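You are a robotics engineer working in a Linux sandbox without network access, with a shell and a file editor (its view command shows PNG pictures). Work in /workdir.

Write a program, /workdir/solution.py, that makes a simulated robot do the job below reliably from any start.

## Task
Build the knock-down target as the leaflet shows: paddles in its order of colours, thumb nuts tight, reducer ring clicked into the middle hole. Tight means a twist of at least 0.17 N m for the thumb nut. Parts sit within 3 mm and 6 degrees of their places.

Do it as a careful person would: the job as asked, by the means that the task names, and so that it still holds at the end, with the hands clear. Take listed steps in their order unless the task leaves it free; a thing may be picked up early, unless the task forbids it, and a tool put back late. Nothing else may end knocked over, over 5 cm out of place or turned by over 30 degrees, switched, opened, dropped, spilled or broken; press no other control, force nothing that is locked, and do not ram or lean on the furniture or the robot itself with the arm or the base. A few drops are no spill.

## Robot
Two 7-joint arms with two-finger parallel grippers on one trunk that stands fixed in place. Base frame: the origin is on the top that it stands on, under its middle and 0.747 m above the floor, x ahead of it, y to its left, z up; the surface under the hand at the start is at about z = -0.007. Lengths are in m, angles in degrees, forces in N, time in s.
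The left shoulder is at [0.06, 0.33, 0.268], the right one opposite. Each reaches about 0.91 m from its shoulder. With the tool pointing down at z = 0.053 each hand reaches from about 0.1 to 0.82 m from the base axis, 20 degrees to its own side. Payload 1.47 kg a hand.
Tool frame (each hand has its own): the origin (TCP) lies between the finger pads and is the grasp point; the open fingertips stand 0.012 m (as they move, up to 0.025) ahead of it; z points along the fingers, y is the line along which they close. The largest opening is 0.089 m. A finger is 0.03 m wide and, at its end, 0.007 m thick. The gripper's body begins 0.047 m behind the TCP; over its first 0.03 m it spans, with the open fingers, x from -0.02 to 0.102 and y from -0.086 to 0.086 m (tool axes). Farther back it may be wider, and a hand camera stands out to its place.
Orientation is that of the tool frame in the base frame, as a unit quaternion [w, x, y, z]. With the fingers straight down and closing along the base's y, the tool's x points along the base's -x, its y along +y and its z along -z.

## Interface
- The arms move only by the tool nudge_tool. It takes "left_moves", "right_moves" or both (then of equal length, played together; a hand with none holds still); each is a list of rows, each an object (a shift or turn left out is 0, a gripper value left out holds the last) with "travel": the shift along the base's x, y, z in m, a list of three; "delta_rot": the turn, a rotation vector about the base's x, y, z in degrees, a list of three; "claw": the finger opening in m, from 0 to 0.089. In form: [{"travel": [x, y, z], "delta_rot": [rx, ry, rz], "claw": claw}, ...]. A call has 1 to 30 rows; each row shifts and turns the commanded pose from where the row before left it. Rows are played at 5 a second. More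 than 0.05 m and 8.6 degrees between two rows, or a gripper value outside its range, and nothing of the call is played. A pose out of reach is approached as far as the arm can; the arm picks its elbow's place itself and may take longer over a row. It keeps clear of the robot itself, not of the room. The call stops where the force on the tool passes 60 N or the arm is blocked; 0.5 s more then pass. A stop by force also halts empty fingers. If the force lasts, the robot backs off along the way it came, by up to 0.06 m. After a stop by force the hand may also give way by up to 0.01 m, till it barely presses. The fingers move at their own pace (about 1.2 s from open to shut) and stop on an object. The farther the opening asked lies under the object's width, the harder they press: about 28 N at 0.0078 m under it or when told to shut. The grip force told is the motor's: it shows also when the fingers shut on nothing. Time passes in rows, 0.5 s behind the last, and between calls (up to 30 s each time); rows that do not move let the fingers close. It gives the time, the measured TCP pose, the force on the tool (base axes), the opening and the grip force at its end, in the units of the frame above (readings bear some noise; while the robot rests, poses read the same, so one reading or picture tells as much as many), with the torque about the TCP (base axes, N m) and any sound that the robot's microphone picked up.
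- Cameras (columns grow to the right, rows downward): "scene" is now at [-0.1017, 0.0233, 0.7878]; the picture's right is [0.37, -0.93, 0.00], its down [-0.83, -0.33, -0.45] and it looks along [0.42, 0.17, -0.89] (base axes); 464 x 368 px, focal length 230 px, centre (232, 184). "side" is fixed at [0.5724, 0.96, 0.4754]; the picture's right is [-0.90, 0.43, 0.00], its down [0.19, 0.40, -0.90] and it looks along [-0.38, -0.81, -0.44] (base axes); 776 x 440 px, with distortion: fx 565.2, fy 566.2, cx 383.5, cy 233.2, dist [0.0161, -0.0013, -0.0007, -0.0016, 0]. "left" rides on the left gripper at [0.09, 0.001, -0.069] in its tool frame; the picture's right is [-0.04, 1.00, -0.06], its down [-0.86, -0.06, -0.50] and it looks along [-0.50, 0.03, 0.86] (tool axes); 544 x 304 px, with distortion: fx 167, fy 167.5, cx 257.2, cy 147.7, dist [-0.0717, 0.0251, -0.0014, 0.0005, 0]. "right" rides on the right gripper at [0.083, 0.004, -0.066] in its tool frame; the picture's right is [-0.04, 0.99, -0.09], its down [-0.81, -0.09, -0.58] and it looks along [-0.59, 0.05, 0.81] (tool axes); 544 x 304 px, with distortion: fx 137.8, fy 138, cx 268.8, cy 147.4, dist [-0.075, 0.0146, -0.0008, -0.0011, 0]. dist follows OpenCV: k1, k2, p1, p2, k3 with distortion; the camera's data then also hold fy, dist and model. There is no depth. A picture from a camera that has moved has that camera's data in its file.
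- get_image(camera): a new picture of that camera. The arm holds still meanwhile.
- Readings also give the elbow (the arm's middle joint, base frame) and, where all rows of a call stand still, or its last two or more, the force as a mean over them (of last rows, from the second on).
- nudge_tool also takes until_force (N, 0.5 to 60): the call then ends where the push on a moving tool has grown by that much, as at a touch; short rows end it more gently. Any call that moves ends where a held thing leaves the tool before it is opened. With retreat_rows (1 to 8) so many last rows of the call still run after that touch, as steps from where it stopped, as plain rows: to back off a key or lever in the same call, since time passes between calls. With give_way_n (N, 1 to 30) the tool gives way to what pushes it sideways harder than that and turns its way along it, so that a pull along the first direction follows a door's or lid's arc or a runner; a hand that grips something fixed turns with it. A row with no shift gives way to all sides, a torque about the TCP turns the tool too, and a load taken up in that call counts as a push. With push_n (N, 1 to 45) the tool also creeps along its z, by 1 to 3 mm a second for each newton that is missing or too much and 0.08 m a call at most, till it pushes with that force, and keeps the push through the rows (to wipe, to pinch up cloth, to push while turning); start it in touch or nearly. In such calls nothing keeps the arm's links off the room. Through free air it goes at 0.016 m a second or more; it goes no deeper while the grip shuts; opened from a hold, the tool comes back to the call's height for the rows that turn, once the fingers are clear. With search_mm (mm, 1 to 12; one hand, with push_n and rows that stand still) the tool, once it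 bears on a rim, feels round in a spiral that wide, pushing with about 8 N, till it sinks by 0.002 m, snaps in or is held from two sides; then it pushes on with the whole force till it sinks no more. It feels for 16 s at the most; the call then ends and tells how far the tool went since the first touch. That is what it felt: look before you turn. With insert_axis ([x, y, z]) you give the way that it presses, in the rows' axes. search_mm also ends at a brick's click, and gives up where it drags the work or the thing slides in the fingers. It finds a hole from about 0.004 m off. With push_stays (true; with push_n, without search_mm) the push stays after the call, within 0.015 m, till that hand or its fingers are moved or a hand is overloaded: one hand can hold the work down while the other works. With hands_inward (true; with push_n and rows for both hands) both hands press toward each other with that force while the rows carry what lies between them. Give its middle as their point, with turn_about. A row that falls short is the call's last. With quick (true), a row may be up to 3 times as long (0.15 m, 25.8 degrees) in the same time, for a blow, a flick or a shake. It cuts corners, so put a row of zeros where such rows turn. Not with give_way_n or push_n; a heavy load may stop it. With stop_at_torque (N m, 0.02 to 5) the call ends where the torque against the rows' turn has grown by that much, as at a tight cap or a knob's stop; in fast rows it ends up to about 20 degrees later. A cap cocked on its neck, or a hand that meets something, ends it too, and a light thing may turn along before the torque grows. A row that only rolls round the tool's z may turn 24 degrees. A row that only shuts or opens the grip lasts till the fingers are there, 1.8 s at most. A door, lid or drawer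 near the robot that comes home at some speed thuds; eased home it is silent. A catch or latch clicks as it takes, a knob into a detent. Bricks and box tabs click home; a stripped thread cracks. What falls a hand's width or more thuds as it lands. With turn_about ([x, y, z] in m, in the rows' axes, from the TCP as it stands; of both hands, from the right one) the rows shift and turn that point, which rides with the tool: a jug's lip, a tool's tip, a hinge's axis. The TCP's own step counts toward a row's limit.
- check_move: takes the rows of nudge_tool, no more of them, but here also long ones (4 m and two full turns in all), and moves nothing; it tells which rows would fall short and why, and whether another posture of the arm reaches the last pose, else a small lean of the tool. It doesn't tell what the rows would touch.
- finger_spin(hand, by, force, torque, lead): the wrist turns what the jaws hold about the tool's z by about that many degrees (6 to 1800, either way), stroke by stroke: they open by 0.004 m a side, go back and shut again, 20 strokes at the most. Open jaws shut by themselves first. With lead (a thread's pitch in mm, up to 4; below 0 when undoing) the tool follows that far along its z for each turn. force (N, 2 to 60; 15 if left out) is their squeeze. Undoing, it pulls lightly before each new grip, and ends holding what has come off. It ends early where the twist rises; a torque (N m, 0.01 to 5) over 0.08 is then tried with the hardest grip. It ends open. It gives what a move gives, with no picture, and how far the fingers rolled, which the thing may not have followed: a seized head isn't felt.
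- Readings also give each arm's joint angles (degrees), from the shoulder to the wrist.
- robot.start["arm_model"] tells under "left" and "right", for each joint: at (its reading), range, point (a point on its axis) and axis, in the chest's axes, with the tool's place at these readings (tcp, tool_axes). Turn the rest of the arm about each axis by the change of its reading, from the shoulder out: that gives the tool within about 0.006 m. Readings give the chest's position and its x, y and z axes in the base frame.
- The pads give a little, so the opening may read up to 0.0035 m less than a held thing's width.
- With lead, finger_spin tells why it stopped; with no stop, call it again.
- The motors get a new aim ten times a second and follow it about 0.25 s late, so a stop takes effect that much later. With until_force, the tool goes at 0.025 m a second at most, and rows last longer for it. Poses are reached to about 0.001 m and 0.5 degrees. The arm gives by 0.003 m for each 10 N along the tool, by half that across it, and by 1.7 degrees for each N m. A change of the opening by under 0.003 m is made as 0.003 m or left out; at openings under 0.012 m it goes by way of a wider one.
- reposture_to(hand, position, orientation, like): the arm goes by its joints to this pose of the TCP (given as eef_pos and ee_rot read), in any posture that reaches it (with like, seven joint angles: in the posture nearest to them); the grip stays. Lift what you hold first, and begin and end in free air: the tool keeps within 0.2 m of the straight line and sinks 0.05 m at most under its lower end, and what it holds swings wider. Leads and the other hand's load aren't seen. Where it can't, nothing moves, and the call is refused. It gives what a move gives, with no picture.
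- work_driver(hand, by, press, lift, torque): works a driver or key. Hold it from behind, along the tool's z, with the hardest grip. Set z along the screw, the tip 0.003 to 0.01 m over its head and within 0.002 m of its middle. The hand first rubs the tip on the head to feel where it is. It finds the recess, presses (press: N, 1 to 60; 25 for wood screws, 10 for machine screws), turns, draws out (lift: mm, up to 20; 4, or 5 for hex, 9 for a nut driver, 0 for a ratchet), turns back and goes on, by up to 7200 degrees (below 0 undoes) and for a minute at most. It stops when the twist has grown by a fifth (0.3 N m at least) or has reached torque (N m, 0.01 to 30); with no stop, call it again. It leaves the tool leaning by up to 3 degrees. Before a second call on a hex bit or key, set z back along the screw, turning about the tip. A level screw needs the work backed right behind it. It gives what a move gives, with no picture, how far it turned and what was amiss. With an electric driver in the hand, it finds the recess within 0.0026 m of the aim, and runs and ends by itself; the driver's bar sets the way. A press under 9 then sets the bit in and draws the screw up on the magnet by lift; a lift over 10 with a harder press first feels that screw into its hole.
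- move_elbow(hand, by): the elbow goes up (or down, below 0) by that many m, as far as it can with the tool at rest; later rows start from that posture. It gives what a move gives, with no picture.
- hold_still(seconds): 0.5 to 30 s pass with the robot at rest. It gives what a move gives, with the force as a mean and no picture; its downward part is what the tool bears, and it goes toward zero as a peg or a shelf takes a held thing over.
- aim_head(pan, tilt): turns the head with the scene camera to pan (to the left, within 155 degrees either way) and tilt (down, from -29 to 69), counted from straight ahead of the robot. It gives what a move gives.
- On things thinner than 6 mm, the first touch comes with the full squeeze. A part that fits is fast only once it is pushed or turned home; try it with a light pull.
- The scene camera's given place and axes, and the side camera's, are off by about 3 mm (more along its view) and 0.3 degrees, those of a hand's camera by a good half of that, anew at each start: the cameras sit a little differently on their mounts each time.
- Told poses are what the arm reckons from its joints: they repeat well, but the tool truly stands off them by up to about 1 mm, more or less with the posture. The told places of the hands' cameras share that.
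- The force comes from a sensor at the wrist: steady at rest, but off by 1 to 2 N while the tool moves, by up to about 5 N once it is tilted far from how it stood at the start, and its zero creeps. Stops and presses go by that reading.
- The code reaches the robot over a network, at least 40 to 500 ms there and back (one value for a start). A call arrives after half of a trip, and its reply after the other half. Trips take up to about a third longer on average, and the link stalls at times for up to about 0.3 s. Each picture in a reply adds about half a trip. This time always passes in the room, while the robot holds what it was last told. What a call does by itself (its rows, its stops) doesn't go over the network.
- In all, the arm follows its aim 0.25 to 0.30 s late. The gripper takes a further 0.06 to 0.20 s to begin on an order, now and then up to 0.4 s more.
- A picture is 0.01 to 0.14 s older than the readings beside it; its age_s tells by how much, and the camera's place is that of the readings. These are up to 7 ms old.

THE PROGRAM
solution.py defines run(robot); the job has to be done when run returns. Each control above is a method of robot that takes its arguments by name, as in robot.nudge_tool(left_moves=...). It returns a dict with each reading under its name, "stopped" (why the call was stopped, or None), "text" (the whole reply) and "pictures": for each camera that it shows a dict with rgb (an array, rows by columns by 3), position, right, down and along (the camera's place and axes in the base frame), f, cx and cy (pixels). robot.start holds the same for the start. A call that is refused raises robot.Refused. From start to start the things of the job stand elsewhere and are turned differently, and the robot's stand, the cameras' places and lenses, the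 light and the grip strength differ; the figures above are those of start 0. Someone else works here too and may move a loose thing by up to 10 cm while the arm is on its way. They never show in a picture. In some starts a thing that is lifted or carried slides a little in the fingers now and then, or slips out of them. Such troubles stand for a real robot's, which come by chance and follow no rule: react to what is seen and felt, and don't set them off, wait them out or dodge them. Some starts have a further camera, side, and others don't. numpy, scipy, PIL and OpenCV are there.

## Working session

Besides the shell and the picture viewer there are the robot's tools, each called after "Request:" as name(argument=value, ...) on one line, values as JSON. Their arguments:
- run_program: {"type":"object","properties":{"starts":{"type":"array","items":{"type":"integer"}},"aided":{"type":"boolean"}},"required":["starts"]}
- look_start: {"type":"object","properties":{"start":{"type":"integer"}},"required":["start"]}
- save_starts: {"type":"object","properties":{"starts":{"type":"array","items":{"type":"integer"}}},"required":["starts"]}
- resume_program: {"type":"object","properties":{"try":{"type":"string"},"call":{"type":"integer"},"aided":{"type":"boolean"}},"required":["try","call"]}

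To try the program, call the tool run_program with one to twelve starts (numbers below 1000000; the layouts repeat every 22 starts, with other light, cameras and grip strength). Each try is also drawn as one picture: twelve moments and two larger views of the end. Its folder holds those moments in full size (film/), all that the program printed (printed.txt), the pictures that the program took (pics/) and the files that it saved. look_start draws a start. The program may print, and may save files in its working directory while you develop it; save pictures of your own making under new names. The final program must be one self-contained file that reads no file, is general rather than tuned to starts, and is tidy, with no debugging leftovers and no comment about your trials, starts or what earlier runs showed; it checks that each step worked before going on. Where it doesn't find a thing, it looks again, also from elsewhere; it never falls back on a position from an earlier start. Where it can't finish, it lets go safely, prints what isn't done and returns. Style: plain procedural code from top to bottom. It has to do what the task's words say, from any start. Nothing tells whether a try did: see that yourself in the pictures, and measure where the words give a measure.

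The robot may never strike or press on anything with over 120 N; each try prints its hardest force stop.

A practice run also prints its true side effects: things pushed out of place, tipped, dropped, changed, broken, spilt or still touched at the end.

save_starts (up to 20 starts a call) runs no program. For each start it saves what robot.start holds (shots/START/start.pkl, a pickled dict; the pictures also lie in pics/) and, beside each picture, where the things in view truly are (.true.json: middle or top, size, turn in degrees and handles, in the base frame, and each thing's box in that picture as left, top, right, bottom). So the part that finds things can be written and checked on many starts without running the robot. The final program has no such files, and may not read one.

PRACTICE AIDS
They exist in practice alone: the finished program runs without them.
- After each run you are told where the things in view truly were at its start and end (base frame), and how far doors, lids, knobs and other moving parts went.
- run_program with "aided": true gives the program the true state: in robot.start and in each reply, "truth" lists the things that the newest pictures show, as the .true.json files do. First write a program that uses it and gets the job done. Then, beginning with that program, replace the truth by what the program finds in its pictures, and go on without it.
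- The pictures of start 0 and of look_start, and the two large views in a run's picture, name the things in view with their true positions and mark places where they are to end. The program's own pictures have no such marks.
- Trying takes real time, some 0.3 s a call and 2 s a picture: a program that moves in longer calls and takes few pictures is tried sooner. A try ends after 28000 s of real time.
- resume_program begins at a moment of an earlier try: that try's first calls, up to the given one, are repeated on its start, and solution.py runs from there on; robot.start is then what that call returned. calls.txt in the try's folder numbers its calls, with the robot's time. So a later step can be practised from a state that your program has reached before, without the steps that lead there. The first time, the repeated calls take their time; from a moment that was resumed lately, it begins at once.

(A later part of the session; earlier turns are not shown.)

```bash
cd /workdir && cat src/f_plan.py src/g_job.py
```

```text
# ---------------------------------------------------------------- planning a grip

SPARE = 0.01


def points_on(boxes, step):
    clouds = []
    for _, _, middle, half in boxes:
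        cloud = np.stack(np.meshgrid(*[np.linspace(-1, 1, int(2 * size / step) + 2) for size in half]), -1)
        clouds.append(cloud[abs(cloud).max(-1) == 1] * half + middle)
    return np.concatenate(clouds)


def width_of(job, kind):
    return KIT[kind]["grip"][2] * job.scale / 1000


def grip_on(job, kind, yaw, lean):
    """The tool's pose in the frame of a part that it grips."""
    x, tips = np.array(KIT[kind]["grip"][:2]) * job.scale / 1000
    height = max(tips, 0.002 + 0.015 * abs(np.sin(np.radians(lean)))) + 0.005
    return tool_at((x, 0, height), yaw, lean) @ frame((0, 0, 0.005 - fingertip(width_of(job, kind))))


def clutter_at(job, points):
    cells = (points[..., :2] - TOP[0, 0, :2]) / CELL
    return ndimage.map_coordinates(job.clutter, np.moveaxis(cells, -1, 0), order=0, mode="nearest")


def awkwardness(job, hand, pose, opening, things):
    """How much is against having the open hand at this pose; infinite where it would touch something."""
    solids = [solid for thing in things if np.linalg.norm((thing["pose"] - pose)[:2, 3]) < 0.25
              for solid in solids_of(thing, job.scale)]
    fingers, body = apply(pose, points_on(finger_solids(opening), 0.008)), apply(pose, points_on(PALM + CAMERA, 0.014))
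    room = min(distance_to(solids, fingers[fingers[:, 2] < 0.085]).min(initial=1),
               distance_to(solids, body[body[:, 2] < 0.095]).min(initial=1) - 0.006, body[:, 2].min() - 0.015)
    roll = abs(wrist_roll(hand, pose))
    if room < 0.001 or roll > 160:
        return np.inf
    overhang = np.max(0.03 - clutter_at(job, body) - 0.3 * body[:, 2])
    return max(0.008 - room, 0) / 0.003 + max(overhang, 0) / 0.02 + (roll / 160) ** 4


def way_through(grasp, release):
    """The tool's poses from above a part to its seat, with some room to correct at both ends."""
    def visit(pose):
        return [raised(pose, 0.09), shifted(pose, (0.004, 0.004, 0)), shifted(pose, (-0.004, 0.004, 0)),
                shifted(pose, (0, -0.005, 0)), raised(pose, 0.09)]

    return [pose for end in (grasp, release) if end is not None for pose in visit(end)]


def grip_plans(job, hand, thing, seat, leans):
    """Yields ways for the hand to bring the part to the seat, as (grip, seat turned as it then is), best first."""
    kind, opening = thing["kind"], width_of(job, thing["kind"]) + SPARE
    others = assembly(job) + [other for other in job.loose if other is not thing]
    period = KIT[kind]["period"] or 15
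    poses, costs = {}, {}
    for yaw, lean in itertools.product(KIT[kind]["grip"][3], leans):
        for end, place in (("grasp", thing["pose"]), ("release", seat)):
            pose = poses[end, yaw, lean] = place @ grip_on(job, kind, yaw, lean)
            costs[end, yaw, lean] = awkwardness(job, hand, pose, opening, others) + abs(lean) / 12
        costs["release", yaw, lean] -= 5 * pose[:2, 0] @ (job.back - seat)[:2, 3]

    @functools.lru_cache(None)
    def reached(key):
        return in_reach(job, hand, way_through(poses[key], None))

    pairs = [(("grasp", first, lean), ("release", second, lean))
             for first, second in itertools.product(KIT[kind]["grip"][3], repeat=2) for lean in leans
             if (second - first) % period == 0]
    for grasp, release in sorted(pairs, key=lambda pair: costs[pair[0]] + costs[pair[1]]):
        if (costs[grasp] + costs[release] < np.inf and reached(grasp) and reached(release)
                and in_reach(job, hand, way_through(poses[grasp], poses[release]))):
            yield grip_on(job, kind, *grasp[1:]), seat @ flat(0, 0, 0, release[1] - grasp[1])


def hands_for(job, places):
    """The hands that may reach all these places, the most comfortable first."""
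    def strain(hand):
        distances = np.array([from_shoulder(hand, place)[0] for place in places])
        return (hand != job.hand) + 40 * max(0.22 - distances.min(), 0) + 20 * max(distances.max() - 0.6, 0)

    return sorted((hand for hand in SIDES if all(from_shoulder(hand, place)[0] < 0.8 for place in places)), key=strain)


def plan(job, thing, seat, lean_groups):
    """Gets a hand ready that can bring the part to the seat; gives (hand, grip, seat) or None."""
    for leans, hand in itertools.product(lean_groups, hands_for(job, [thing["pose"], seat])):
        ready(job, hand)
        for grip, turned_seat in grip_plans(job, hand, thing, seat, leans):
            return hand, grip, turned_seat
    return None


# ---------------------------------------------------------------- handling parts

CARRY_HEIGHT = 0.085
ANY_LEAN = (0, 15, 30, 45, -20)


def pick(job, hand, thing, grip):
    """Takes the part and lifts it."""
    kind, width = thing["kind"], width_of(job, thing["kind"])
    set_grip(job, hand, 0.07)
    move(job, hand, raised(thing["pose"] @ grip, 0.15))
    thing["pose"] = find_again(job, look_from(job, hand, raised(thing["pose"] @ grip, CARRY_HEIGHT)), thing)
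    grasp = thing["pose"] @ grip
    set_grip(job, hand, width + SPARE)
    if feel(job, hand, raised(grasp, 0.02), 6, 0.005):
        raise Trouble(f"something is in the way above the {kind}")
    feel(job, hand, grasp, 6, 0.003)
    if np.linalg.norm((tool(job, hand) - grasp)[:3, 3]) > 0.003:
        raise Trouble(f"the fingers do not get down beside the {kind}")
    set_grip(job, hand, width - 0.009)
    if abs(gap(job, hand) - width) > 0.003:
        raise Trouble(f"the fingers did not close on the {kind}")
    view = look(job, hand)
    job.held = dict(thing, width=gap(job, hand), in_hand=squeezed(inverse(tool(job, hand)) @ thing["pose"], inverse(grip)))
    job.loose = [other for other in job.loose if other is not thing]
    job.held["seen"] = seen_in_hand(job, hand, view)
    move(job, hand, raised(job.aim[hand], CARRY_HEIGHT), 0.02)


def squeezed(in_hand, planned):
    """Closing fingers centre a part between them and square it to the pads; its place along them stays."""
    tipped = turn_vector(in_hand[:3, :3] @ planned[:3, :3].T) * (0, 1, 0)
    return frame(in_hand[:3, 3] * (1, 0, 1) + planned[:3, 3] * (0, 1, 0), turn(tipped) @ planned[:3, :3])


def seen_in_hand(job, hand, view):
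    now = tool(job, hand)
    seen = fit([view], job.held["kind"], now @ job.held["in_hand"], job.scale, (0.003, 0, 0.002, 0, 3, 0), about=now)
    return dict(seen, pose=inverse(now) @ seen["pose"])


def tool_for(job, pose):
    """Where the tool has to be for the held part to have this pose."""
    return pose @ inverse(job.held["in_hand"])


def carry(job, hand, seat):
    """Brings the held part above its seat; gives the seat as it is seen from there."""
    on_back = inverse(job.back) @ seat
    view = look_from(job, hand, tool_for(job, raised(seat, CARRY_HEIGHT - seat[2, 3])))
    seen_in_hand(job, hand, view)
    track_back(job, view, (0.001, 0.001, 0, 0, 0, 0.2), [dict(job.held, pose=tool(job, hand) @ job.held["in_hand"])])
    return job.back @ on_back


def height_above(job, hand, seat):
    return (tool(job, hand) @ job.held["in_hand"] - seat)[2, 3]


def insert(job, hand, seat, step):
    """Lowers the held part until it is in, feeling round for the way where it lands on a rim."""
    entry, short = step["entry"] * job.scale / 1000, step["short"] * job.scale / 1000
    goal = tool_for(job, seat)
    if feel(job, hand, raised(goal, entry + 0.006), 6, 0.005):
        raise Trouble(f"something is in the way above the {step['kind']}'s place")
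    settle(job, hand, raised(goal, entry + 0.003))
    feel(job, hand, raised(goal, short - 0.004), 6, 0.0012)
    if height_above(job, hand, seat) > short + 0.0015:
        play(job, hand, [{"travel": [0, 0, 0]}] * 3, goal, push_n=8, search_mm=4, insert_axis=[0, 0, -1])
    if height_above(job, hand, seat) > short + 0.0045:
        raise Trouble(f"the {step['kind']} does not go into its place")


def let_go(job, hand):
    width, job.held = job.held["width"], None
    set_grip(job, hand, width + 0.8 * SPARE)
    move(job, hand, raised(job.aim[hand], 0.09), 0.02)


def twist(job, hand):
    return job.readings[hand + "_ft_torque"][2]


def screw_down(job, hand, seat):
    """Turns the held nut down its stud, stroke by stroke, until it is tight."""
    width, job.held = width_of(job, "nut"), None
    heading = from_shoulder(hand, seat)[1]
    middle = np.r_[seat[:2, 3], tool(job, hand)[2, 3]]

    def at(roll, turned):
        return tool_at(middle - (0, 0, 0.00085 * min(turned / 360, 7)), heading + roll)

    def rolled(first, last, turned, follows):
        rolls = np.linspace(first, last, 2 + int(abs(last - first) / 20))[1:]
        return [at(roll, turned + follows * (first - roll)) for roll in rolls]

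    set_grip(job, hand, width + SPARE)
    roll = wrist_roll(hand, tool(job, hand))
    low, high = (next((end for end in np.arange(side * 150, roll, -side * 15) if in_reach(job, hand, [at(end + side * 8, 0)])), roll)
                 for side in (-1, 1))
    turned = 0
    while turned < 3200 and high - low > 25:
        move(job, hand, at(roll, turned))
        roll_tool(job, hand, high - roll)
        settle(job, hand, at(high, turned))
        idle = twist(job, hand)
        set_grip(job, hand, width - 0.01)
        stopped = roll_tool(job, hand, low - high, 0.00085, stop_at_torque=0.08)
        roll = wrist_roll(hand, tool(job, hand))
        turned += high - roll
        tight = False
        if stopped or twist(job, hand) - idle > 0.08:
            for _ in range(8):
                tight = twist(job, hand) - idle > 0.22
                if tight:
                    break
                roll_tool(job, hand, -2)
        set_grip(job, hand, width + SPARE)
        if tight:
            move(job, hand, raised(job.aim[hand], 0.09), 0.02)
            return
    raise Trouble("the nut does not get tight")


def roll_tool(job, hand, angle, lead=0.0, **options):
    """Rolls the upright tool about its own axis, rising by lead for each turn to the left."""
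    count = 1 + int(abs(angle) / 22)
    start = job.aim[hand]
    return follow(job, hand, [start @ flat(0, 0, -lead * part / 360, -part) for part in np.linspace(0, angle, count + 1)[1:]],
                  **options)


def click_in(job, hand, seat):
    """Presses the held ring down until it is heard to snap."""
    for force in (12, 22, 34, 46):
        feel(job, hand, raised(job.aim[hand], -0.03), force, 0.0011)
        if "snap" in job.readings["text"]:
            return
    raise Trouble("the ring does not click in")


def check_seated(job, hand, step, seat):
    others = assembly(job)
    seen = fit([behind(look(job, hand), others, job.scale)], step["kind"], seat, job.scale, (0.003, 0.003, 0, 0, 0, 2))
    return seen


def mount(job, step):
    """Does one step of the leaflet."""
    kind = step["kind"]
    seat = job.back @ frame(np.array(step["place"]) * job.scale / 1000)
    things = [thing for thing in job.loose if thing["kind"] == kind and thing.get("hue") == step.get("hue")]
    if not things:
        raise Trouble(f"no loose {kind} is to be seen")
    thing = min(things, key=lambda thing: np.linalg.norm((thing["pose"] - seat)[:2, 3]))
    chosen = plan(job, thing, seat, [(0,)] if kind in ("nut", "ring") else [ANY_LEAN] if kind == "spacer" else [(0,), ANY_LEAN])
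    if not chosen:
        raise Trouble(f"no hand can bring the {kind} to its place")
    hand, grip, seat = chosen
    on_back = inverse(job.back) @ seat
    if not track_back(job, look(job, hand), LEVEL_FIT):
        raise Trouble("the back is no longer where it was")
    pick(job, hand, thing, grip)
    seat = carry(job, hand, job.back @ on_back)
    insert(job, hand, seat, step)
    if kind == "nut":
        screw_down(job, hand, seat)
    else:
        if kind == "ring":
            click_in(job, hand, seat)
        let_go(job, hand)
    seen = check_seated(job, hand, step, seat)
    job.built.append((kind, inverse(job.back) @ seen["pose"] if kind == "plate" else on_back))


# ---------------------------------------------------------------- the job

def leaflet_steps():
    """Each part's place on the back, how far above it the part enters, and how far above it lowering ends (mm)."""
    steps = [("strip", (28, 0, 8), 3, 0)] + [("paddle", (-0.3, y, 20), 10.5, 0) for y in LANES]
    steps += [("bar", (-40, 0, 30.5), 9.5, 0)] + [("spacer", (x, y, 8), 50, 19) for x, y in STUDS]
    steps += [("plate", (0, 0, 44), 14, 0)] + [("nut", (x, y, 47), 11, 6) for x, y in STUDS]
    steps += [("ring", (28, 0, 40.5), 6.5, 3)]
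    return [dict(zip(("kind", "place", "entry", "short"), step)) for step in steps]


def take_stock(job):
    order = read_leaflet(job, survey(job))
    for step, hue in zip([step for step in job.steps if step["kind"] == "paddle"], order):
        step["hue"] = hue


def back_off(job):
    """Puts a held part back where it came from and lifts the hand away."""
    hand = job.hand
    if job.held:
        home = tool_for(job, job.held["pose"])
        rise(job, hand, home[2, 3] + CARRY_HEIGHT)
        move(job, hand, raised(home, CARRY_HEIGHT))
        feel(job, hand, raised(home, -0.005), 5, 0.003)
        let_go(job, hand)
    elif hand:
        set_grip(job, hand, gap(job, hand) + 0.008)
        rise(job, hand, 0.17)


def persist(job, action, repair=lambda attempt: None, attempts=6):
    """Does the action; after a failure backs off, runs repair(attempt) and tries again."""
    for attempt in range(attempts):
        try:
            if attempt:
                back_off(job)
                repair(attempt)
            return action()
        except Trouble as trouble:
            print(f"Trying again: {trouble}.")
            failure = trouble
    raise failure


def run(robot):
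    job = types.SimpleNamespace(robot=robot, readings=dict(robot.start), level=dict.fromkeys(SIDES, 0.0), aim={},
                                mount={}, hand=None, held=None, back=None, scale=1.0, built=[], loose=[],
                                clutter=None, steps=leaflet_steps())
    try:
        for hand in SIDES:
            job.aim[hand] = tool(job, hand)
            move(job, hand, shifted(job.aim[hand], (-0.05, 0, 0.36 - job.aim[hand][2, 3])))
        for hand in SIDES:
            park(job, hand)
        calibrate(job)
        persist(job, lambda: take_stock(job), lambda attempt: None, 3)
        while job.steps:
            persist(job, lambda: mount(job, job.steps[0]), lambda attempt: survey(job, (0, 0, 0.06, -0.08)[attempt % 4]))
            job.steps.pop(0)
    except Trouble as trouble:
        print(f"Giving up: {trouble}. Not done: {', '.join(step['kind'] for step in job.steps)}.")
        back_off(job)
    if job.hand:
        park(job, job.hand)
```

```bash
cd /workdir && cat harness.py ed.py lg.sh build.sh; cat dev.py
```

```text
# ================= development harness
import pickle as _pk, time as _time, traceback as _tb
np.set_printoptions(suppress=True, precision=1, linewidth=200)
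_LOG = []; _VIEWS = []; _J = {}; _SUM = []
def _log(*a): _LOG.append('%4d %6.1f ' % (_J.get('n', 0), _J.get('t', 0)) + '  ' * _J.get('d', 0) + ' '.join(str(x) for x in a))
def _p(T): return '%s y%.1f t%.1f' % (T[:3, 3] * 1e3, yaw_of(T), np.degrees(np.arccos(min(1, abs(T[2, 2])))))
def _d(A, B): return '%s r%s' % ((A - B)[:3, 3] * 1e3, turn_vector(A[:3, :3] @ B[:3, :3].T))
class _Proxy:
    def __init__(s, r): s.r = r; s.start = r.start; s.Refused = r.Refused
    def __getattr__(s, name):
        def f(**k):
            r = getattr(s.r, name)(**k); _J['n'] = _J.get('n', 0) + 1; _J['t'] = r.get('clock', _J.get('t', 0))
            if r.get('truth'): _J['truth'] = r['truth']
            if name == 'check_move': _J['checks'] = _J.get('checks', 0) + 1
            if name in ('nudge_tool', 'reposture_to', 'finger_spin'):
                h = k.get('hand') or ('left' if 'left_moves' in k else 'right')
                T = frame(r[h + '_eef_pos'], Rotation.from_quat(np.roll(r[h + '_ee_rot'], -1)).as_matrix())
                if 'job' in _J: T = raised(T, -_J['job'].level[h])
                ex = [l[:300].replace('the force on the tool changed by as much as was asked','TOUCH').split('; the commanded pose')[0] for l in r['text'].split('\n') if not l.startswith(('left_', 'right_', 'chest', 'head', 'clock', 'left joints', 'right joints', 'truth'))]
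                _log('.', name[:5], h[0], len(k.get(h + '_moves', [])), {a: b for a, b in k.items() if a in ('until_force', 'push_n', 'stop_at_torque', 'search_mm')} or '', _p(T), 'F', r[h + '_ft_force'], 'M', r[h + '_ft_torque'], 'g', r[h + '_finger_gap'], r[h + '_grip_force'], _truth(_J['job'].held['kind'], T) if 'job' in _J and _J['job'].held else '', *ex)
            return r
        return f
def _truth(kind, pose):
    L = [t for t in _J.get('truth', []) if kind in t['name'].split()]
    if not L: return ''
    t = min(L, key=lambda t: np.linalg.norm(np.array(t['centre'][:2]) - pose[:2, 3]))
    return 'TRUE %s y%s t%s z%s' % (np.array(t['centre'][:2]) * 1e3, t.get('yaw'), t.get('tilt'), t.get('foot_top_z'))
def _trace(name, show=None):
    if name not in globals(): return
    f = globals()[name]
    def g(*a, **k):
        if a and isinstance(a[0], types.SimpleNamespace): _J['job'] = a[0]
        if show is None: _log('>', name, *[x if isinstance(x, (str, float)) else x.get('kind', '') + ' ' + str(x.get('place', '')) for x in a[1:] if isinstance(x, (str, dict, float))])
        _J['d'] = _J.get('d', 0) + 1
        try: r = f(*a, **k)
        except Trouble as e:
            if not hasattr(e, 'seen'): e.seen = 1; _log('!!!', name, e)
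            raise
        finally: _J['d'] -= 1
        if show: _log('=', name, show(r, *a, **k))
        return r
    globals()[name] = g
def _keep(v, job, hand):
    _VIEWS.append({k: x for k, x in v.items() if k not in ('maps', 'clear', 'rgb')} | {'png': cv2.imencode('.png', v['rgb'].astype(np.uint8))[1], 'hand': hand, 'tool': tool(job, hand), 'n': _J['n'], 'truth': _J.get('truth'),
        'job': _pk.dumps({k: x for k, x in vars(job).items() if k not in ('robot', 'readings', 'clutter')})})
    return '#%d' % (len(_VIEWS) - 1)
_trace('look', _keep)
_trace('fit', lambda r, v, kind, pose, *a, **k: '%s sup %.2f d %s at %s %s' % (kind, r['support'], _d(r['pose'], pose), _p(r['pose']), _truth(kind, r['pose'])))
_trace('find_parts', lambda r, v, kind, *a, **k: '%s %s' % (kind, ['%.2f %s' % (t['merit'], t.get('hue', '')) for t in r]))
_trace('measure_back', lambda r, job, hand: 'f %d level %.1f scale %.4f sup %.2f %s' % (r[0][0]['lens'][0,0], job.level[hand] * 1e3, r[1]['scale'], r[1]['support'], [t['size'][0]/.24 for t in _J.get('truth',[]) if 'back' in t['name']]))
_trace('calibrate', lambda r, job: [(m[:3]*1e3, m[3:]) for m in job.mount.values()])
_trace('plan', lambda r, job, thing, *a, **k: '%s checks %s' % (r and '%s grasp %s release %s' % (r[0], _p(thing['pose'] @ r[1]), _p(r[2] @ r[1])), _J.pop('checks', 0)))
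_trace('seen_in_hand', lambda r, job, *a, **k: 'sup %.2f %s exp %s %s' % (r['support'], _d(r['pose'], job.held['in_hand']), _p(tool(job, a[0]) @ job.held['in_hand']), _truth(r['kind'], tool(job, a[0]))))
_trace('height_above', lambda r, *a: '%.1f' % (r * 1e3))
_trace('read_leaflet', lambda r, *a: r)
for _n in 'mount survey pick carry insert let_go screw_down click_in check_seated back_off park ready set_down relay'.split(): _trace(_n)
_run = run
def run(robot):
    t0 = _time.time()
    try: _run(_Proxy(robot))
    except Exception: _log(_tb.format_exc()); raise
    finally:
        open('log.txt', 'w').write('\n'.join(_LOG)); _pk.dump(_VIEWS, open('views.pkl', 'wb'))
        print('calls', _J.get('n'), 'clock', _J.get('t'), 'real', round(_time.time() - t0), 'cpu', round(_time.process_time()))
import re,glob
def sub(a,b):
    F=[f for f in glob.glob('/workdir/src/*.py')+['/workdir/harness.py'] if a in open(f).read()]; assert len(F)==1,(a,F)
    s=open(F[0]).read(); assert s.count(a)==1,(a,s.count(a)); open(F[0],'w').write(s.replace(a,b))
def subfn(name,b):
    for f in glob.glob('/workdir/src/*.py'):
        s=open(f).read(); m=re.search(r'^def %s\(.*?(?=^\n\n\S|\Z)'%name,s,re.S|re.M)
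        if m:
            open(f,'w').write(s[:m.start()]+b.strip('\n')+'\n'+s[m.end():] if b else s[:m.start()-2]+s[m.end():]); return
    assert 0,name
# lg.sh RUNDIR from to [all]: log lines by call number
f=$(ls -d runs/$1*|head -1)/log.txt
awk -v a=$2 -v b=$3 '$1>=a && $1<=b' $f | if [ "$4" ]; then cat; else grep -v '^ *[0-9]* *[0-9.]* *\. '; fi | sed -E 's/ +/ /g; s/\[ /[/g; s/ \]/]/g; s/^ //; s/^([0-9]+) [0-9.]+/\1/; s/ t0\.0//; s/until_force/uf/; s/nudge //; s/[{}'"'"']//g' | cut -c1-${W:-200}
cd /workdir; cat src/*.py harness.py > solution.py; python -c "import solution"
import glob,pickle,time
from tools import save,grid as mosaic,truth
exec(compile(''.join(open(f).read() for f in sorted(glob.glob('/workdir/src/*.py'))),'all.py','exec'))
open('/workdir/all.py','w').write(''.join(open(f).read() for f in sorted(glob.glob('/workdir/src/*.py'))))
np.set_printoptions(suppress=True,precision=2,linewidth=170)
import m1
RUNS=m1.RUNS; tb=m1.tb
CAL=pickle.load(open('/workdir/cal.pkl','rb'))
def views(r,tags=None):
    return [prepared(corrected(v,CAL[r,v['cam']][:6]) if v['cam']!='scene' else v,v['blockers']) for v in m1.loadv(r) if tags is None or v['tag'] in tags]
def overlay(v,things,scale,k=3):
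    im=cv2.resize((255*(v['rgb']/255)**0.75).astype(np.uint8),None,fx=k,fy=k,interpolation=cv2.INTER_CUBIC)
    for t in things:
        for p in project(v,edge_rows(t['kind'],t['pose'],scale,v)[:,0]): cv2.circle(im,tuple(np.round((p+.5)*k-.5).astype(int).tolist()),1,(255,0,255),-1)
    return im
import functools as _ft
@_ft.lru_cache(4)
def rawviews(run): return pickle.load(open(glob.glob('/workdir/runs/%s*/views.pkl'%run if '_' not in run else '/workdir/runs/%s/views.pkl'%run)[0],'rb'))
def lv(run,k):
    v=dict(rawviews(run)[k]); v['rgb']=cv2.imdecode(v['png'],1).astype(np.float32); v['job']=types.SimpleNamespace(**pickle.loads(v['job']))
    return prepared(v,v['blockers'])
def edgeplot(v,things,scale,k=2):
    im=cv2.resize((255*(v['rgb']/255)**0.8).astype(np.uint8),None,fx=k,fy=k,interpolation=cv2.INTER_CUBIC)
    for t in things:
        rows=edge_rows(t['kind'],t['pose'],scale,v)
        if len(rows)<2: continue
        f,a,d=nearest_edges(v,rows,2); p=project(v,rows[:,0])
        al=max(.8,.0008*v['lens'][0,0]/np.linalg.norm(t['pose'][:3,3]-v['eye']))
        for q,m,dd in zip(p,np.linalg.norm(p-f,axis=1),d): cv2.circle(im,tuple(np.round((q+.5)*k-.5).astype(int).tolist()),1,(255,0,0) if dd<=.15 else (255,0,255) if m>al else (0,255,0),-1)
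    return im
```

View /workdir/start0/pics/000_side.png

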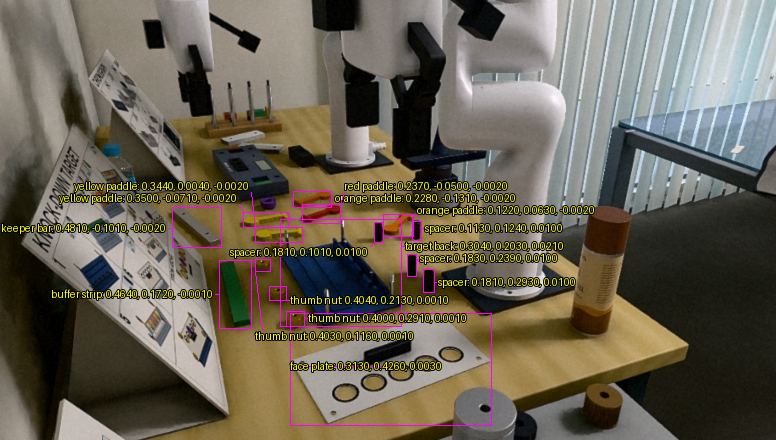

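```bash
cd /workdir && ls runs; ls runs/019_start0; cat runs/019_start0/printed.txt; for r in 0 2 5 7; do echo == $r; grep '!!!' runs/019_start$r/log.txt | cut -c1-160; done; cat shots/0/*side*.true.json | head -c 3000
```

```text
003_start0
004_start1
005_start0
005_start12
006_start0
007_start0
008_start0
009_start0
010_start1
010_start10
010_start11
010_start2
010_start3
010_start30
010_start37
010_start4
010_start5
010_start6
010_start7
010_start9
011_start1
012_start1
013_start1
014_start1
015_start1
016_start1
017_start1
018_start1
019_start0
019_start2
019_start5
019_start7
calls.txt
film
film.png
log.txt
pics
printed.txt
solution.py
views.pkl
Trying again: the left arm stopped: stopped in row 1 (left hand): the arm was blocked (upper arm on something outside); the commanded pose is now the measured one.
Trying again: the back is no longer where it was.
Trying again: the back is no longer where it was.
Trying again: the back is no longer where it was.
Trying again: the back is no longer where it was.
Trying again: the back is no longer where it was.
Giving up: the back is no longer where it was. Not done: nut, nut, ring.
calls 1113 clock 1610.2 real 1955 cpu 46
== 0
 969 1437.8     !!! screw_down the left arm stopped: stopped in row 1 (left hand): the arm was blocked (upper arm on something outside); the commanded pose is n
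1002 1484.7   !!! mount the back is no longer where it was
1029 1515.5   !!! mount the back is no longer where it was
1056 1545.2   !!! mount the back is no longer where it was
1083 1575.7   !!! mount the back is no longer where it was
1110 1604.9   !!! mount the back is no longer where it was
== 2
 834 1275.4     !!! screw_down the nut does not get tight
 871 1325.8   !!! mount the back is no longer where it was
 907 1374.4   !!! mount the back is no longer where it was
 943 1425.2   !!! mount the back is no longer where it was
 979 1470.8   !!! mount the back is no longer where it was
1015 1521.7   !!! mount the back is no longer where it was
== 5
 140  251.3     !!! pick the fingers do not get down beside the paddle
 766 1100.4     !!! carry the nut slipped out of the fingers
 905 1338.3   !!! mount the back is no longer where it was
 987 1407.1   !!! mount the back is no longer where it was
1020 1467.3   !!! mount no hand can bring the nut to its place
1100 1536.3   !!! mount the back is no longer where it was
1180 1605.8   !!! mount the back is no longer where it was
1260 1674.5   !!! mount the back is no longer where it was
== 7
 598  613.3   !!! mount no hand can bring the spacer to its place
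 837  700.5   !!! mount no hand can bring the spacer to its place
1076  784.6   !!! mount no hand can bring the spacer to its place
1315  871.2   !!! mount no hand can bring the spacer to its place
1554  958.9   !!! mount no hand can bring the spacer to its place
1793 1044.9   !!! mount no hand can bring the spacer to its placecat: 'shots/0/*side*.true.json': No such file or directory
```

```bash
cd /workdir && W=230 sh lg.sh 019_start0 690 800 all | head -130; sed -n 960,972p runs/019_start0/calls.txt | cut -c1-300
```

```text
690 . l 1 [252. 96.5 74.7] y-131.0 t0.1 F [-3.0, -3.7, -0.3] M [0.13, 0.1, 0.11] g 0.0224 24.5 
691 . l 1 [252.2 96.5 74.7] y-132.8 t0.1 F [0.9, -3.0, -0.5] M [0.2, 0.26, 0.09] g 0.0224 24.5 
692 . l 1 [252.1 96.5 74.6] y-134.7 t0.4 F [-1.0, -1.1, -0.2] M [0.12, -0.01, 0.05] g 0.0224 24.4 
693 . l 1 [252. 96.5 74.6] y-136.6 t0.3 F [0.1, -0.9, -0.3] M [0.03, 0.3, 0.17] g 0.0224 24.9 
694 . l 1 [252.1 96.5 74.4] y-138.5 t0.2 F [1.7, -2.7, -0.3] M [0.37, 0.32, 0.18] g 0.0224 23.9 
695 . l 1 [252.6 95.8 74.4] y-139.1 t0.2 F [0.0, -0.1, -0.2] M [0.03, 0.01, -0.02] g 0.0336 0.0 
696 . l 2 [252.8 96.8 74.3] y-123.1 t0.3 F [-0.2, -0.3, -0.3] M [0.06, -0.03, 0.0] g 0.0336 0.0 
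697 . l 11 [253. 96.7 74.6] y99.7 t0.3 F [0.1, -0.5, -0.5] M [0.08, 0.0, -0.01] g 0.0336 0.1 
698 . l 1 [252.8 96.7 74.4] y99.3 t0.3 F [0.2, -0.2, -0.3] M [0.03, 0.03, -0.01] g 0.0336 0.0 
699 . l 1 [252.6 96.7 74.6] y99.3 t0.2 F [0.0, -0.3, -0.3] M [0.05, -0.01, -0.02] g 0.0336 0.0 
700 . l 1 [252.6 96.9 74.6] y99.3 t0.2 F [0.2, -0.2, -0.3] M [0.04, 0.02, -0.02] g 0.0336 0.1 
701 . l 1 [252.1 96.5 75.5] y99.2 t0.5 F [-3.4, 0.2, 3.2] M [0.09, 0.14, 0.12] g 0.0241 26.0 
702 . l 14 stop_at_torque: 0.08 [252.5 95.8 75.7] y98.2 t0.3 F [-1.0, -2.6, 0.0] M [0.21, -0.35, -0.17] g 0.0231 23.9 stopped in row 2 (left hand): the torque grew by the amount asked
703 . l 1 [252.4 95.9 75.7] y97.2 t0.3 F [0.4, -3.2, -0.3] M [0.02, 0.03, 0.17] g 0.0231 23.9 
704 . l 1 [252.4 96.2 75.7] y94.9 t0.6 F [0.3, -3.6, -0.3] M [-0.08, -0.02, 0.1] g 0.0227 22.7 
705 . l 1 [252.3 96.3 75.7] y92.9 t0.4 F [-0.2, -3.4, -0.3] M [-0.01, 0.07, 0.12] g 0.0227 23.0 
706 . l 1 [252.2 96.6 75.7] y91.1 t0.4 F [-0.4, -0.1, 0.1] M [0.07, -0.02, 0.15] g 0.0224 22.8 
707 . l 1 [252.2 96.6 75.7] y89.0 t0.3 F [1.2, -0.3, -0.1] M [0.04, 0.21, 0.29] g 0.0224 22.4 
708 . l 1 [252.2 96.6 75.6] y88.2 t0.3 F [0.1, -0.4, -0.2] M [0.08, 0.01, -0.02] g 0.0336 0.0 
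709 . l 5 [251.9 96.6 166.3] y88.2 t0.3 F [0.1, -0.1, -0.6] M [0.03, 0.02, -0.02] g 0.0336 0.1 
709 > check_seated left nut (-53, -108, 47)
711 = look #87
711 = fit nut sup 0.88 d [-0.9 0.1 0.] r[0. 0. 0.] at [251.8 96.7 45.5] y-150.8 TRUE [252. 97.] y65.0 t0 z[0.037, 0.053]
711 > mount nut (-53, 108, 47)
711 > ready left
712 . l 1 [252.5 96.9 169.8] y88.2 t0.3 F [0.3, -0.1, -0.5] M [0.03, 0.04, -0.02] g 0.0336 0.2 
713 . l 15 [304.9 199.6 189.6] y-28.0 t0.3 F [0.2, -0.1, 0.0] M [0.02, 0.03, -0.02] g 0.0336 0.1 
714 . repos l 0 [305.4 199.8 189.7] y-27.8 t0.4 F [0.0, -0.2, -0.3] M [0.04, 0.01, -0.02] g 0.0336 0.0 
717 = plan left grasp [400.3 291. 29.3] y0.0 release [255.6 304.5 74.8] y-60.8 t0.0 checks 5
719 = look #88
719 = fit plate sup 0.96 d [1. -0.1 0.] r[0. 0. 0.] at [306.3 199.1 42.6] y-0.6 TRUE [306. 199.] y-91.0 t0 z[0.035, 0.057]
719 > pick left nut 
720 . l 1 [305.3 199.8 189.7] y-27.8 t0.3 F [0.1, -0.2, -0.2] M [0.04, 0.02, -0.01] g 0.0696 0.0 
721 . l 4 [400.5 291. 179.7] y-0.2 t0.5 F [0.1, -0.3, -0.3] M [0.05, 0.0, -0.03] g 0.0696 0.0 
722 . l 2 [399.5 290.8 114.2] y-0.3 t0.5 F [0.2, -0.3, 0.0] M [0.07, 0.02, -0.01] g 0.0696 0.1 
724 = look #89
724 = fit nut sup 0.52 d [-0. 0.3 0.] r[0. 0. 0.] at [400.3 291.2 0.] y0.0 TRUE [400. 291.] y153.0 t0 z[-0.007, 0.008]
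724 = fit nut sup 0.64 d [0. 0.1 0.] r[0. 0. 0.] at [404.3 213.1 0.] y0.0 TRUE [404. 213.] y-141.0 t0 z[-0.007, 0.008]
724 = find_parts nut [0.64 , 0.60 ]
725 . l 1 [399.8 290.3 114.4] y-0.3 t0.2 F [0.4, -0.3, -0.1] M [0.06, 0.06, -0.01] g 0.0336 0.1 
726 . l 14 uf: 6 [400.4 291.1 49.] y0.1 t0.3 F [0.3, -0.2, -0.2] M [0.05, 0.03, -0.02] g 0.0336 0.1 
727 . l 7 uf: 6 [400.7 291.4 29.7] y0.2 t0.4 F [0.4, -0.2, 0.0] M [0.05, 0.06, -0.01] g 0.0336 0.0 
728 . l 1 [400.5 291.5 29.4] y0.2 t0.3 F [0.1, -0.2, 0.0] M [0.05, 0.01, -0.01] g 0.0227 27.2 
730 = look #90
730 = fit nut sup 1.00 d [-2.5 -0. -1.5] r[0. -0.5 -0.] at [397.7 291.5 -1.5] y0.2 t0.5 TRUE [401. 291.] y154.0 t0 z[-0.007, 0.008]
730 = seen_in_hand sup 1.00 [-2.5 0. 1.5] r[-0. 0.5 -0.] exp [400.3 291.5 0.] y0.2 TRUE [401. 291.] y154.0 t0 z[-0.007, 0.008]
731 . l 5 [399.6 291.3 114.9] y0.1 t0.1 F [0.4, -0.1, -0.9] M [0.03, 0.06, -0.02] g 0.0227 27.4 TRUE [400. 291.] y154.0 t0 z[0.078, 0.094]
731 > carry left
732 . l 8 [256.8 303. 113.6] y-60.7 t0.2 F [0.5, -0.1, -0.7] M [0.05, 0.07, -0.02] g 0.0227 27.1 TRUE [257. 303.] y93.0 t0 z[0.077, 0.093]
734 = look #91
734 = fit nut sup 1.00 d [-0.9 1.7 -1.2] r[-0.4 -0.2 0.] at [256.3 304.7 83.3] y-60.6 t0.8 TRUE [257. 303.] y93.0 t0 z[0.077, 0.093]
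734 = seen_in_hand sup 1.00 [-1.9 -0. 1.2] r[0. 0.4 -0.] exp [257.2 303. 84.5] y-60.6 t0.3 TRUE [257. 303.] y93.0 t0 z[0.077, 0.093]
734 = fit plate sup 0.55 d [0.7 2. 0.] r[0. 0. -0.2] at [307. 201. 42.6] y-0.8 TRUE [306. 199.] y-91.0 t0 z[0.035, 0.057]
734 > insert left nut (-53, 108, 47)
735 . l 5 uf: 6 [258.4 300.7 91.3] y-60.6 t0.3 F [0.1, -0.1, -0.6] M [0.03, 0.02, -0.02] g 0.0227 27.4 TRUE [258. 300.] y93.0 t0 z[0.055, 0.07]
736 . l 1 [258.2 300.4 88.8] y-60.7 t0.5 F [0.1, -0.2, -0.8] M [0.04, 0.02, -0.02] g 0.0227 27.4 TRUE [258. 300.] y93.0 t0 z[0.052, 0.068]
737 . l 10 uf: 6 [258.7 300.4 85.6] y-61.1 t0.5 F [0.0, -0.2, 0.3] M [0.04, 0.03, -0.01] g 0.0227 26.6 TRUE [259. 300.] y93.0 t0 z[0.049, 0.064] stopped in row 6 (left hand): TOUCH
737 = height_above 10.7
738 . l 3 push_n: 8, search_mm: 4 [264.8 294.5 74.1] y-60.8 t0.3 F [-0.1, 0.2, 0.6] M [0.02, 0.04, -0.02] g 0.0227 27.0 TRUE [265. 294.] y94.0 t2 z[0.037, 0.054] the left tool went since the first touch: [0.0049, -0.0063, -0.0114]
738 = height_above -0.8
738 > screw_down left
739 . l 1 [264.9 294.4 74.1] y-60.8 t0.3 F [0.2, -0.1, -0.5] M [0.03, 0.04, -0.01] g 0.0336 0.1 
742 . l 1 [258.2 300.4 74.1] y-59.0 t0.3 F [0.3, -0.2, -0.4] M [0.04, 0.04, 0.0] g 0.0336 0.1 
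743 . l 10 [259. 301.9 74.1] y141.9 t0.4 F [1.9, 3.0, -0.6] M [0.08, -0.06, -0.07] g 0.0343 1.4 
744 . l 1 [259.3 301.1 74.1] y141.7 t0.1 F [3.1, 3.7, -1.3] M [0.1, -0.03, -0.09] g 0.0347 2.4 
745 . l 1 [258.1 301.5 74.3] y141.7 F [3.2, 3.7, -1.1] M [0.14, -0.02, -0.09] g 0.0347 3.0 
746 . l 1 [258.1 301.5 74.3] y141.7 F [3.1, 3.6, -1.0] M [0.14, -0.03, -0.08] g 0.0347 2.5 
747 . l 1 [257.7 300.5 74.2] y141.5 t0.1 F [1.8, 2.0, -0.5] M [0.1, 0.03, -0.04] g 0.0273 27.8 
748 . l 14 stop_at_torque: 0.08 [257.2 299.3 74.2] y86.7 t0.4 F [0.2, -0.2, -0.6] M [0.05, 0.03, -0.01] g 0.0231 24.4 stopped in row 4 (left hand): the torque grew by the amount asked
749 . l 1 [257.4 299.1 74.2] y84.7 t0.2 F [0.3, -0.3, -0.6] M [0.06, 0.03, -0.02] g 0.0231 24.0 
750 . l 1 [257.4 299.1 74.2] y82.7 t0.2 F [-0.1, 0.0, -0.1] M [0.06, 0.01, -0.01] g 0.0231 24.2 
751 . l 1 [257.4 299.1 74.1] y80.7 t0.2 F [0.4, -0.1, -0.1] M [0.05, 0.04, -0.02] g 0.0231 23.8 
752 . l 1 [257.2 299. 74.2] y79.0 t0.4 F [-0.6, -0.7, 0.1] M [0.04, 0.02, 0.0] g 0.0231 23.7 
753 . l 1 [257. 298.9 74.3] y77.1 t0.6 F [-4.4, -3.4, 1.7] M [0.03, 0.04, 0.12] g 0.0231 24.0 
754 . l 1 [256.8 298.8 74.4] y75.0 t0.6 F [-2.9, -5.7, 1.0] M [-0.05, 0.1, 0.1] g 0.0231 24.3 
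755 . l 1 [256.9 298.7 74.5] y73.2 t0.7 F [-2.5, -6.0, 0.7] M [-0.07, 0.09, 0.1] g 0.0231 24.2 
756 . l 1 [257.1 298.9 74.6] y71.0 t0.8 F [-2.3, -5.8, 0.4] M [-0.09, 0.06, 0.1] g 0.0231 24.1 
757 . l 1 [257.1 298.9 74.5] y71.0 t0.8 F [0.2, -0.3, -0.6] M [0.03, 0.02, -0.02] g 0.0333 0.1 
758 . l 3 [259. 301.3 74.4] y86.7 t0.6 F [0.0, -0.4, -0.2] M [0.07, 0.01, -0.02] g 0.0333 0.2 
759 . l 3 [259.1 301.3 74.3] y141.5 t0.5 F [0.0, 0.0, 0.0] M [0.03, 0.01, -0.02] g 0.0333 0.1 
760 . l 1 [258.8 301.3 74.2] y141.4 F [0.1, 0.0, -0.2] M [0.02, 0.02, -0.01] g 0.0333 0.1 
761 . l 1 [257.7 300.9 74.1] y141.4 F [0.2, 0.0, -0.2] M [0.02, 0.01, -0.01] g 0.0333 0.0 
762 . l 1 [257.7 300.9 74.] y141.8 F [0.2, 0.1, -0.3] M [0.01, 0.02, -0.01] g 0.0333 0.1 
763 . l 1 [257.8 300.9 74.1] y141.8 F [0.3, 0.1, 0.0] M [0.02, 0.02, -0.02] g 0.0224 22.9 
764 . l 14 stop_at_torque: 0.08 [257.5 300.7 74.1] y76.0 t0.1 F [0.4, 0.1, 0.1] M [0.06, 0.04, -0.01] g 0.0224 23.4 stopped in row 5 (left hand): the torque grew by the amount asked
765 . l 1 [257.5 300.6 74.1] y74.1 t0.1 F [0.1, -0.1, -0.1] M [0.04, 0.01, -0.01] g 0.0224 22.8 
766 . l 1 [257.4 300.7 74.1] y71.9 t0.1 F [0.2, 0.0, -0.1] M [0.05, 0.02, -0.02] g 0.0224 23.2 
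767 . l 1 [257.4 300.8 74.1] y70.2 t0.1 F [0.1, 0.0, -0.2] M [0.06, 0.0, -0.01] g 0.0224 23.8 
768 . l 1 [257.4 300.8 74.1] y68.0 t0.1 F [0.1, 0.0, -0.2] M [0.06, -0.01, -0.02] g 0.0224 24.0 
769 . l 1 [257.4 300.8 74.1] y66.0 t0.1 F [0.0, -0.1, 0.0] M [0.06, 0.0, -0.02] g 0.0224 23.7 
770 . l 1 [257.4 300.7 74.1] y64.0 t0.1 F [-0.1, -0.3, 0.0] M [0.05, -0.03, -0.01] g 0.0224 23.2 
771 . l 1 [257.4 300.8 74.1] y61.8 t0.1 F [0.1, -0.2, 0.2] M [0.08, -0.01, -0.02] g 0.0224 23.0 
772 . l 1 [257.4 300.9 74.1] y59.9 t0.1 F [0.1, -0.2, 0.0] M [0.09, 0.0, -0.01] g 0.0224 23.8 
773 . l 1 [257.4 300.9 74.] y60.0 t0.1 F [0.2, -0.5, -0.4] M [0.09, 0.02, -0.02] g 0.0336 0.1 
774 . l 3 [257.9 300.9 73.9] y76.2 t0.1 F [0.1, -0.2, -0.3] M [0.04, 0.01, -0.01] g 0.0336 0.1 
775 . l 3 [259.1 301. 74.5] y141.8 t0.3 F [2.8, -0.7, -1.6] M [0.05, -0.04, -0.08] g 0.0339 0.8 
776 . l 1 [259. 301.1 74.5] y141.8 t0.3 F [2.7, -0.7, -1.7] M [0.06, -0.03, -0.08] g 0.0339 0.9 
777 . l 1 [258.7 300.7 74.2] y141.5 t0.3 F [4.7, -0.7, -0.2] M [0.07, -0.08, -0.13] g 0.0339 1.4 
778 . l 1 [258.7 300.7 74.3] y141.5 t0.3 F [4.7, -0.8, -0.1] M [0.08, -0.08, -0.13] g 0.0339 1.6 
779 . l 1 [257.9 300.8 74.2] y141.4 t0.3 F [2.9, -0.4, 0.9] M [0.1, -0.05, -0.07] g 0.0241 27.3 
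780 . l 14 stop_at_torque: 0.08 [256.2 300.7 74.2] y54.3 t0.5 F [-0.1, 0.0, 0.6] M [0.04, 0.04, -0.01] g 0.0241 27.3 stopped in row 6 (left hand): the torque grew by the amount asked
781 . l 1 [256.6 300.5 74.2] y51.7 t0.5 F [0.1, -0.3, 0.1] M [0.06, -0.03, -0.02] g 0.0241 27.1 
782 . l 1 [256.6 300.6 74.2] y49.8 t0.4 F [0.1, 0.1, 0.0] M [0.05, 0.0, -0.01] g 0.0241 27.4 
783 . l 1 [256.7 300.6 74.2] y47.8 t0.4 F [0.4, -0.1, 0.2] M [0.05, 0.03, -0.02] g 0.0241 27.3 
784 . l 1 [256.7 300.7 74.2] y45.8 t0.4 F [0.4, 0.1, -0.2] M [0.03, 0.03, -0.02] g 0.0241 28.3 
785 . l 1 [256.7 300.7 74.2] y43.4 t0.4 F [0.4, -0.1, 0.1] M [0.04, 0.02, -0.01] g 0.0241 27.3 
786 . l 1 [256.7 300.7 74.2] y41.8 t0.4 F [0.3, -0.2, 0.1] M [0.06, 0.01, -0.03] g 0.0241 28.1 
787 . l 1 [256.6 300.8 74.2] y39.6 t0.4 F [0.0, -0.4, 0.2] M [0.06, 0.03, -0.03] g 0.0241 27.5 
788 . l 1 [256.7 300.8 74.2] y37.8 t0.4 F [0.3, 0.0, 0.0] M [0.03, 0.01, -0.01] g 0.0241 27.3 
789 . l 1 [256.7 300.8 74.1] y37.9 t0.4 F [0.1, -0.2, -0.1] M [0.04, 0.01, -0.01] g 0.0333 0.1 
790 . l 3 [257.8 300.8 73.6] y54.3 t0.2 F [0.7, -0.1, -0.7] M [0.04, 0.09, -0.04] g 0.0333 0.0 
791 . l 4 [259.5 300.3 73.5] y141.6 t0.2 F [3.1, -0.7, -2.3] M [-0.05, -0.07, -0.1] g 0.0333 0.2 
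792 . l 1 [259. 300.2 73.8] y141.7 t0.4 F [3.8, -0.8, -2.6] M [-0.03, -0.1, -0.11] g 0.0333 1.0 
793 . l 1 [258.4 300.4 74.] y141.8 t0.3 F [3.6, -5.1, -3.1] M [-0.14, -0.08, -0.11] g 0.0329 0.0 
794 . l 1 [258.4 300.5 74.] y141.5 t0.2 F [3.3, -5.4, -2.7] M [-0.14, -0.06, -0.09] g 0.0325 0.1 
795 . l 1 [258.5 300.9 73.8] y141.5 t0.3 F [3.7, -1.6, -0.4] M [-0.04, -0.07, -0.1] g 0.0227 23.2 
796 . l 14 stop_at_torque: 0.08 [256.8 301.4 73.7] y52.2 t0.5 F [0.4, 0.1, 0.0] M [0.03, 0.03, -0.02] g 0.0227 23.3 left hand out of reach, approached as far as the arm can: row 5 (row 5: the arm would meet the robots body; short 
797 . l 1 [256.7 301.4 73.6] y52.3 t0.5 F [0.2, -0.2, -0.2] M [0.05, 0.03, -0.02] g 0.0329 0.1 
798 . l 1 [257.9 300.8 72.6] y52.3 t0.3 F [0.0, -0.2, -0.2] M [0.05, 0.0, -0.02] g 0.0329 0.0 
799 . l 5 [258.6 300.8 72.8] y141.8 t0.3 F [0.2, -0.4, -0.3] M [0.08, 0.03, -0.02] g 0.0329 0.1 
800 . l 1 [258.4 300.6 72.7] y141.6 t0.3 F [0.2, -0.3, -0.3] M [0.06, 0.03, -0.02] g 0.0329 0.0 
960 1425.5 s nudge_tool
961 1426.5 s nudge_tool
962 1427.5 s nudge_tool
963 1429.4 s nudge_tool
964 1430.5 s nudge_tool
965 1431.6 s nudge_tool
966 1432.6 s nudge_tool
967 1434.4 s nudge_tool
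968 1435.7 s nudge_tool
969 1437.8 s nudge_tool
970 1438.9 s nudge_tool
971 1440.3 s nudge_tool
972 1441.8 s nudge_tool
```

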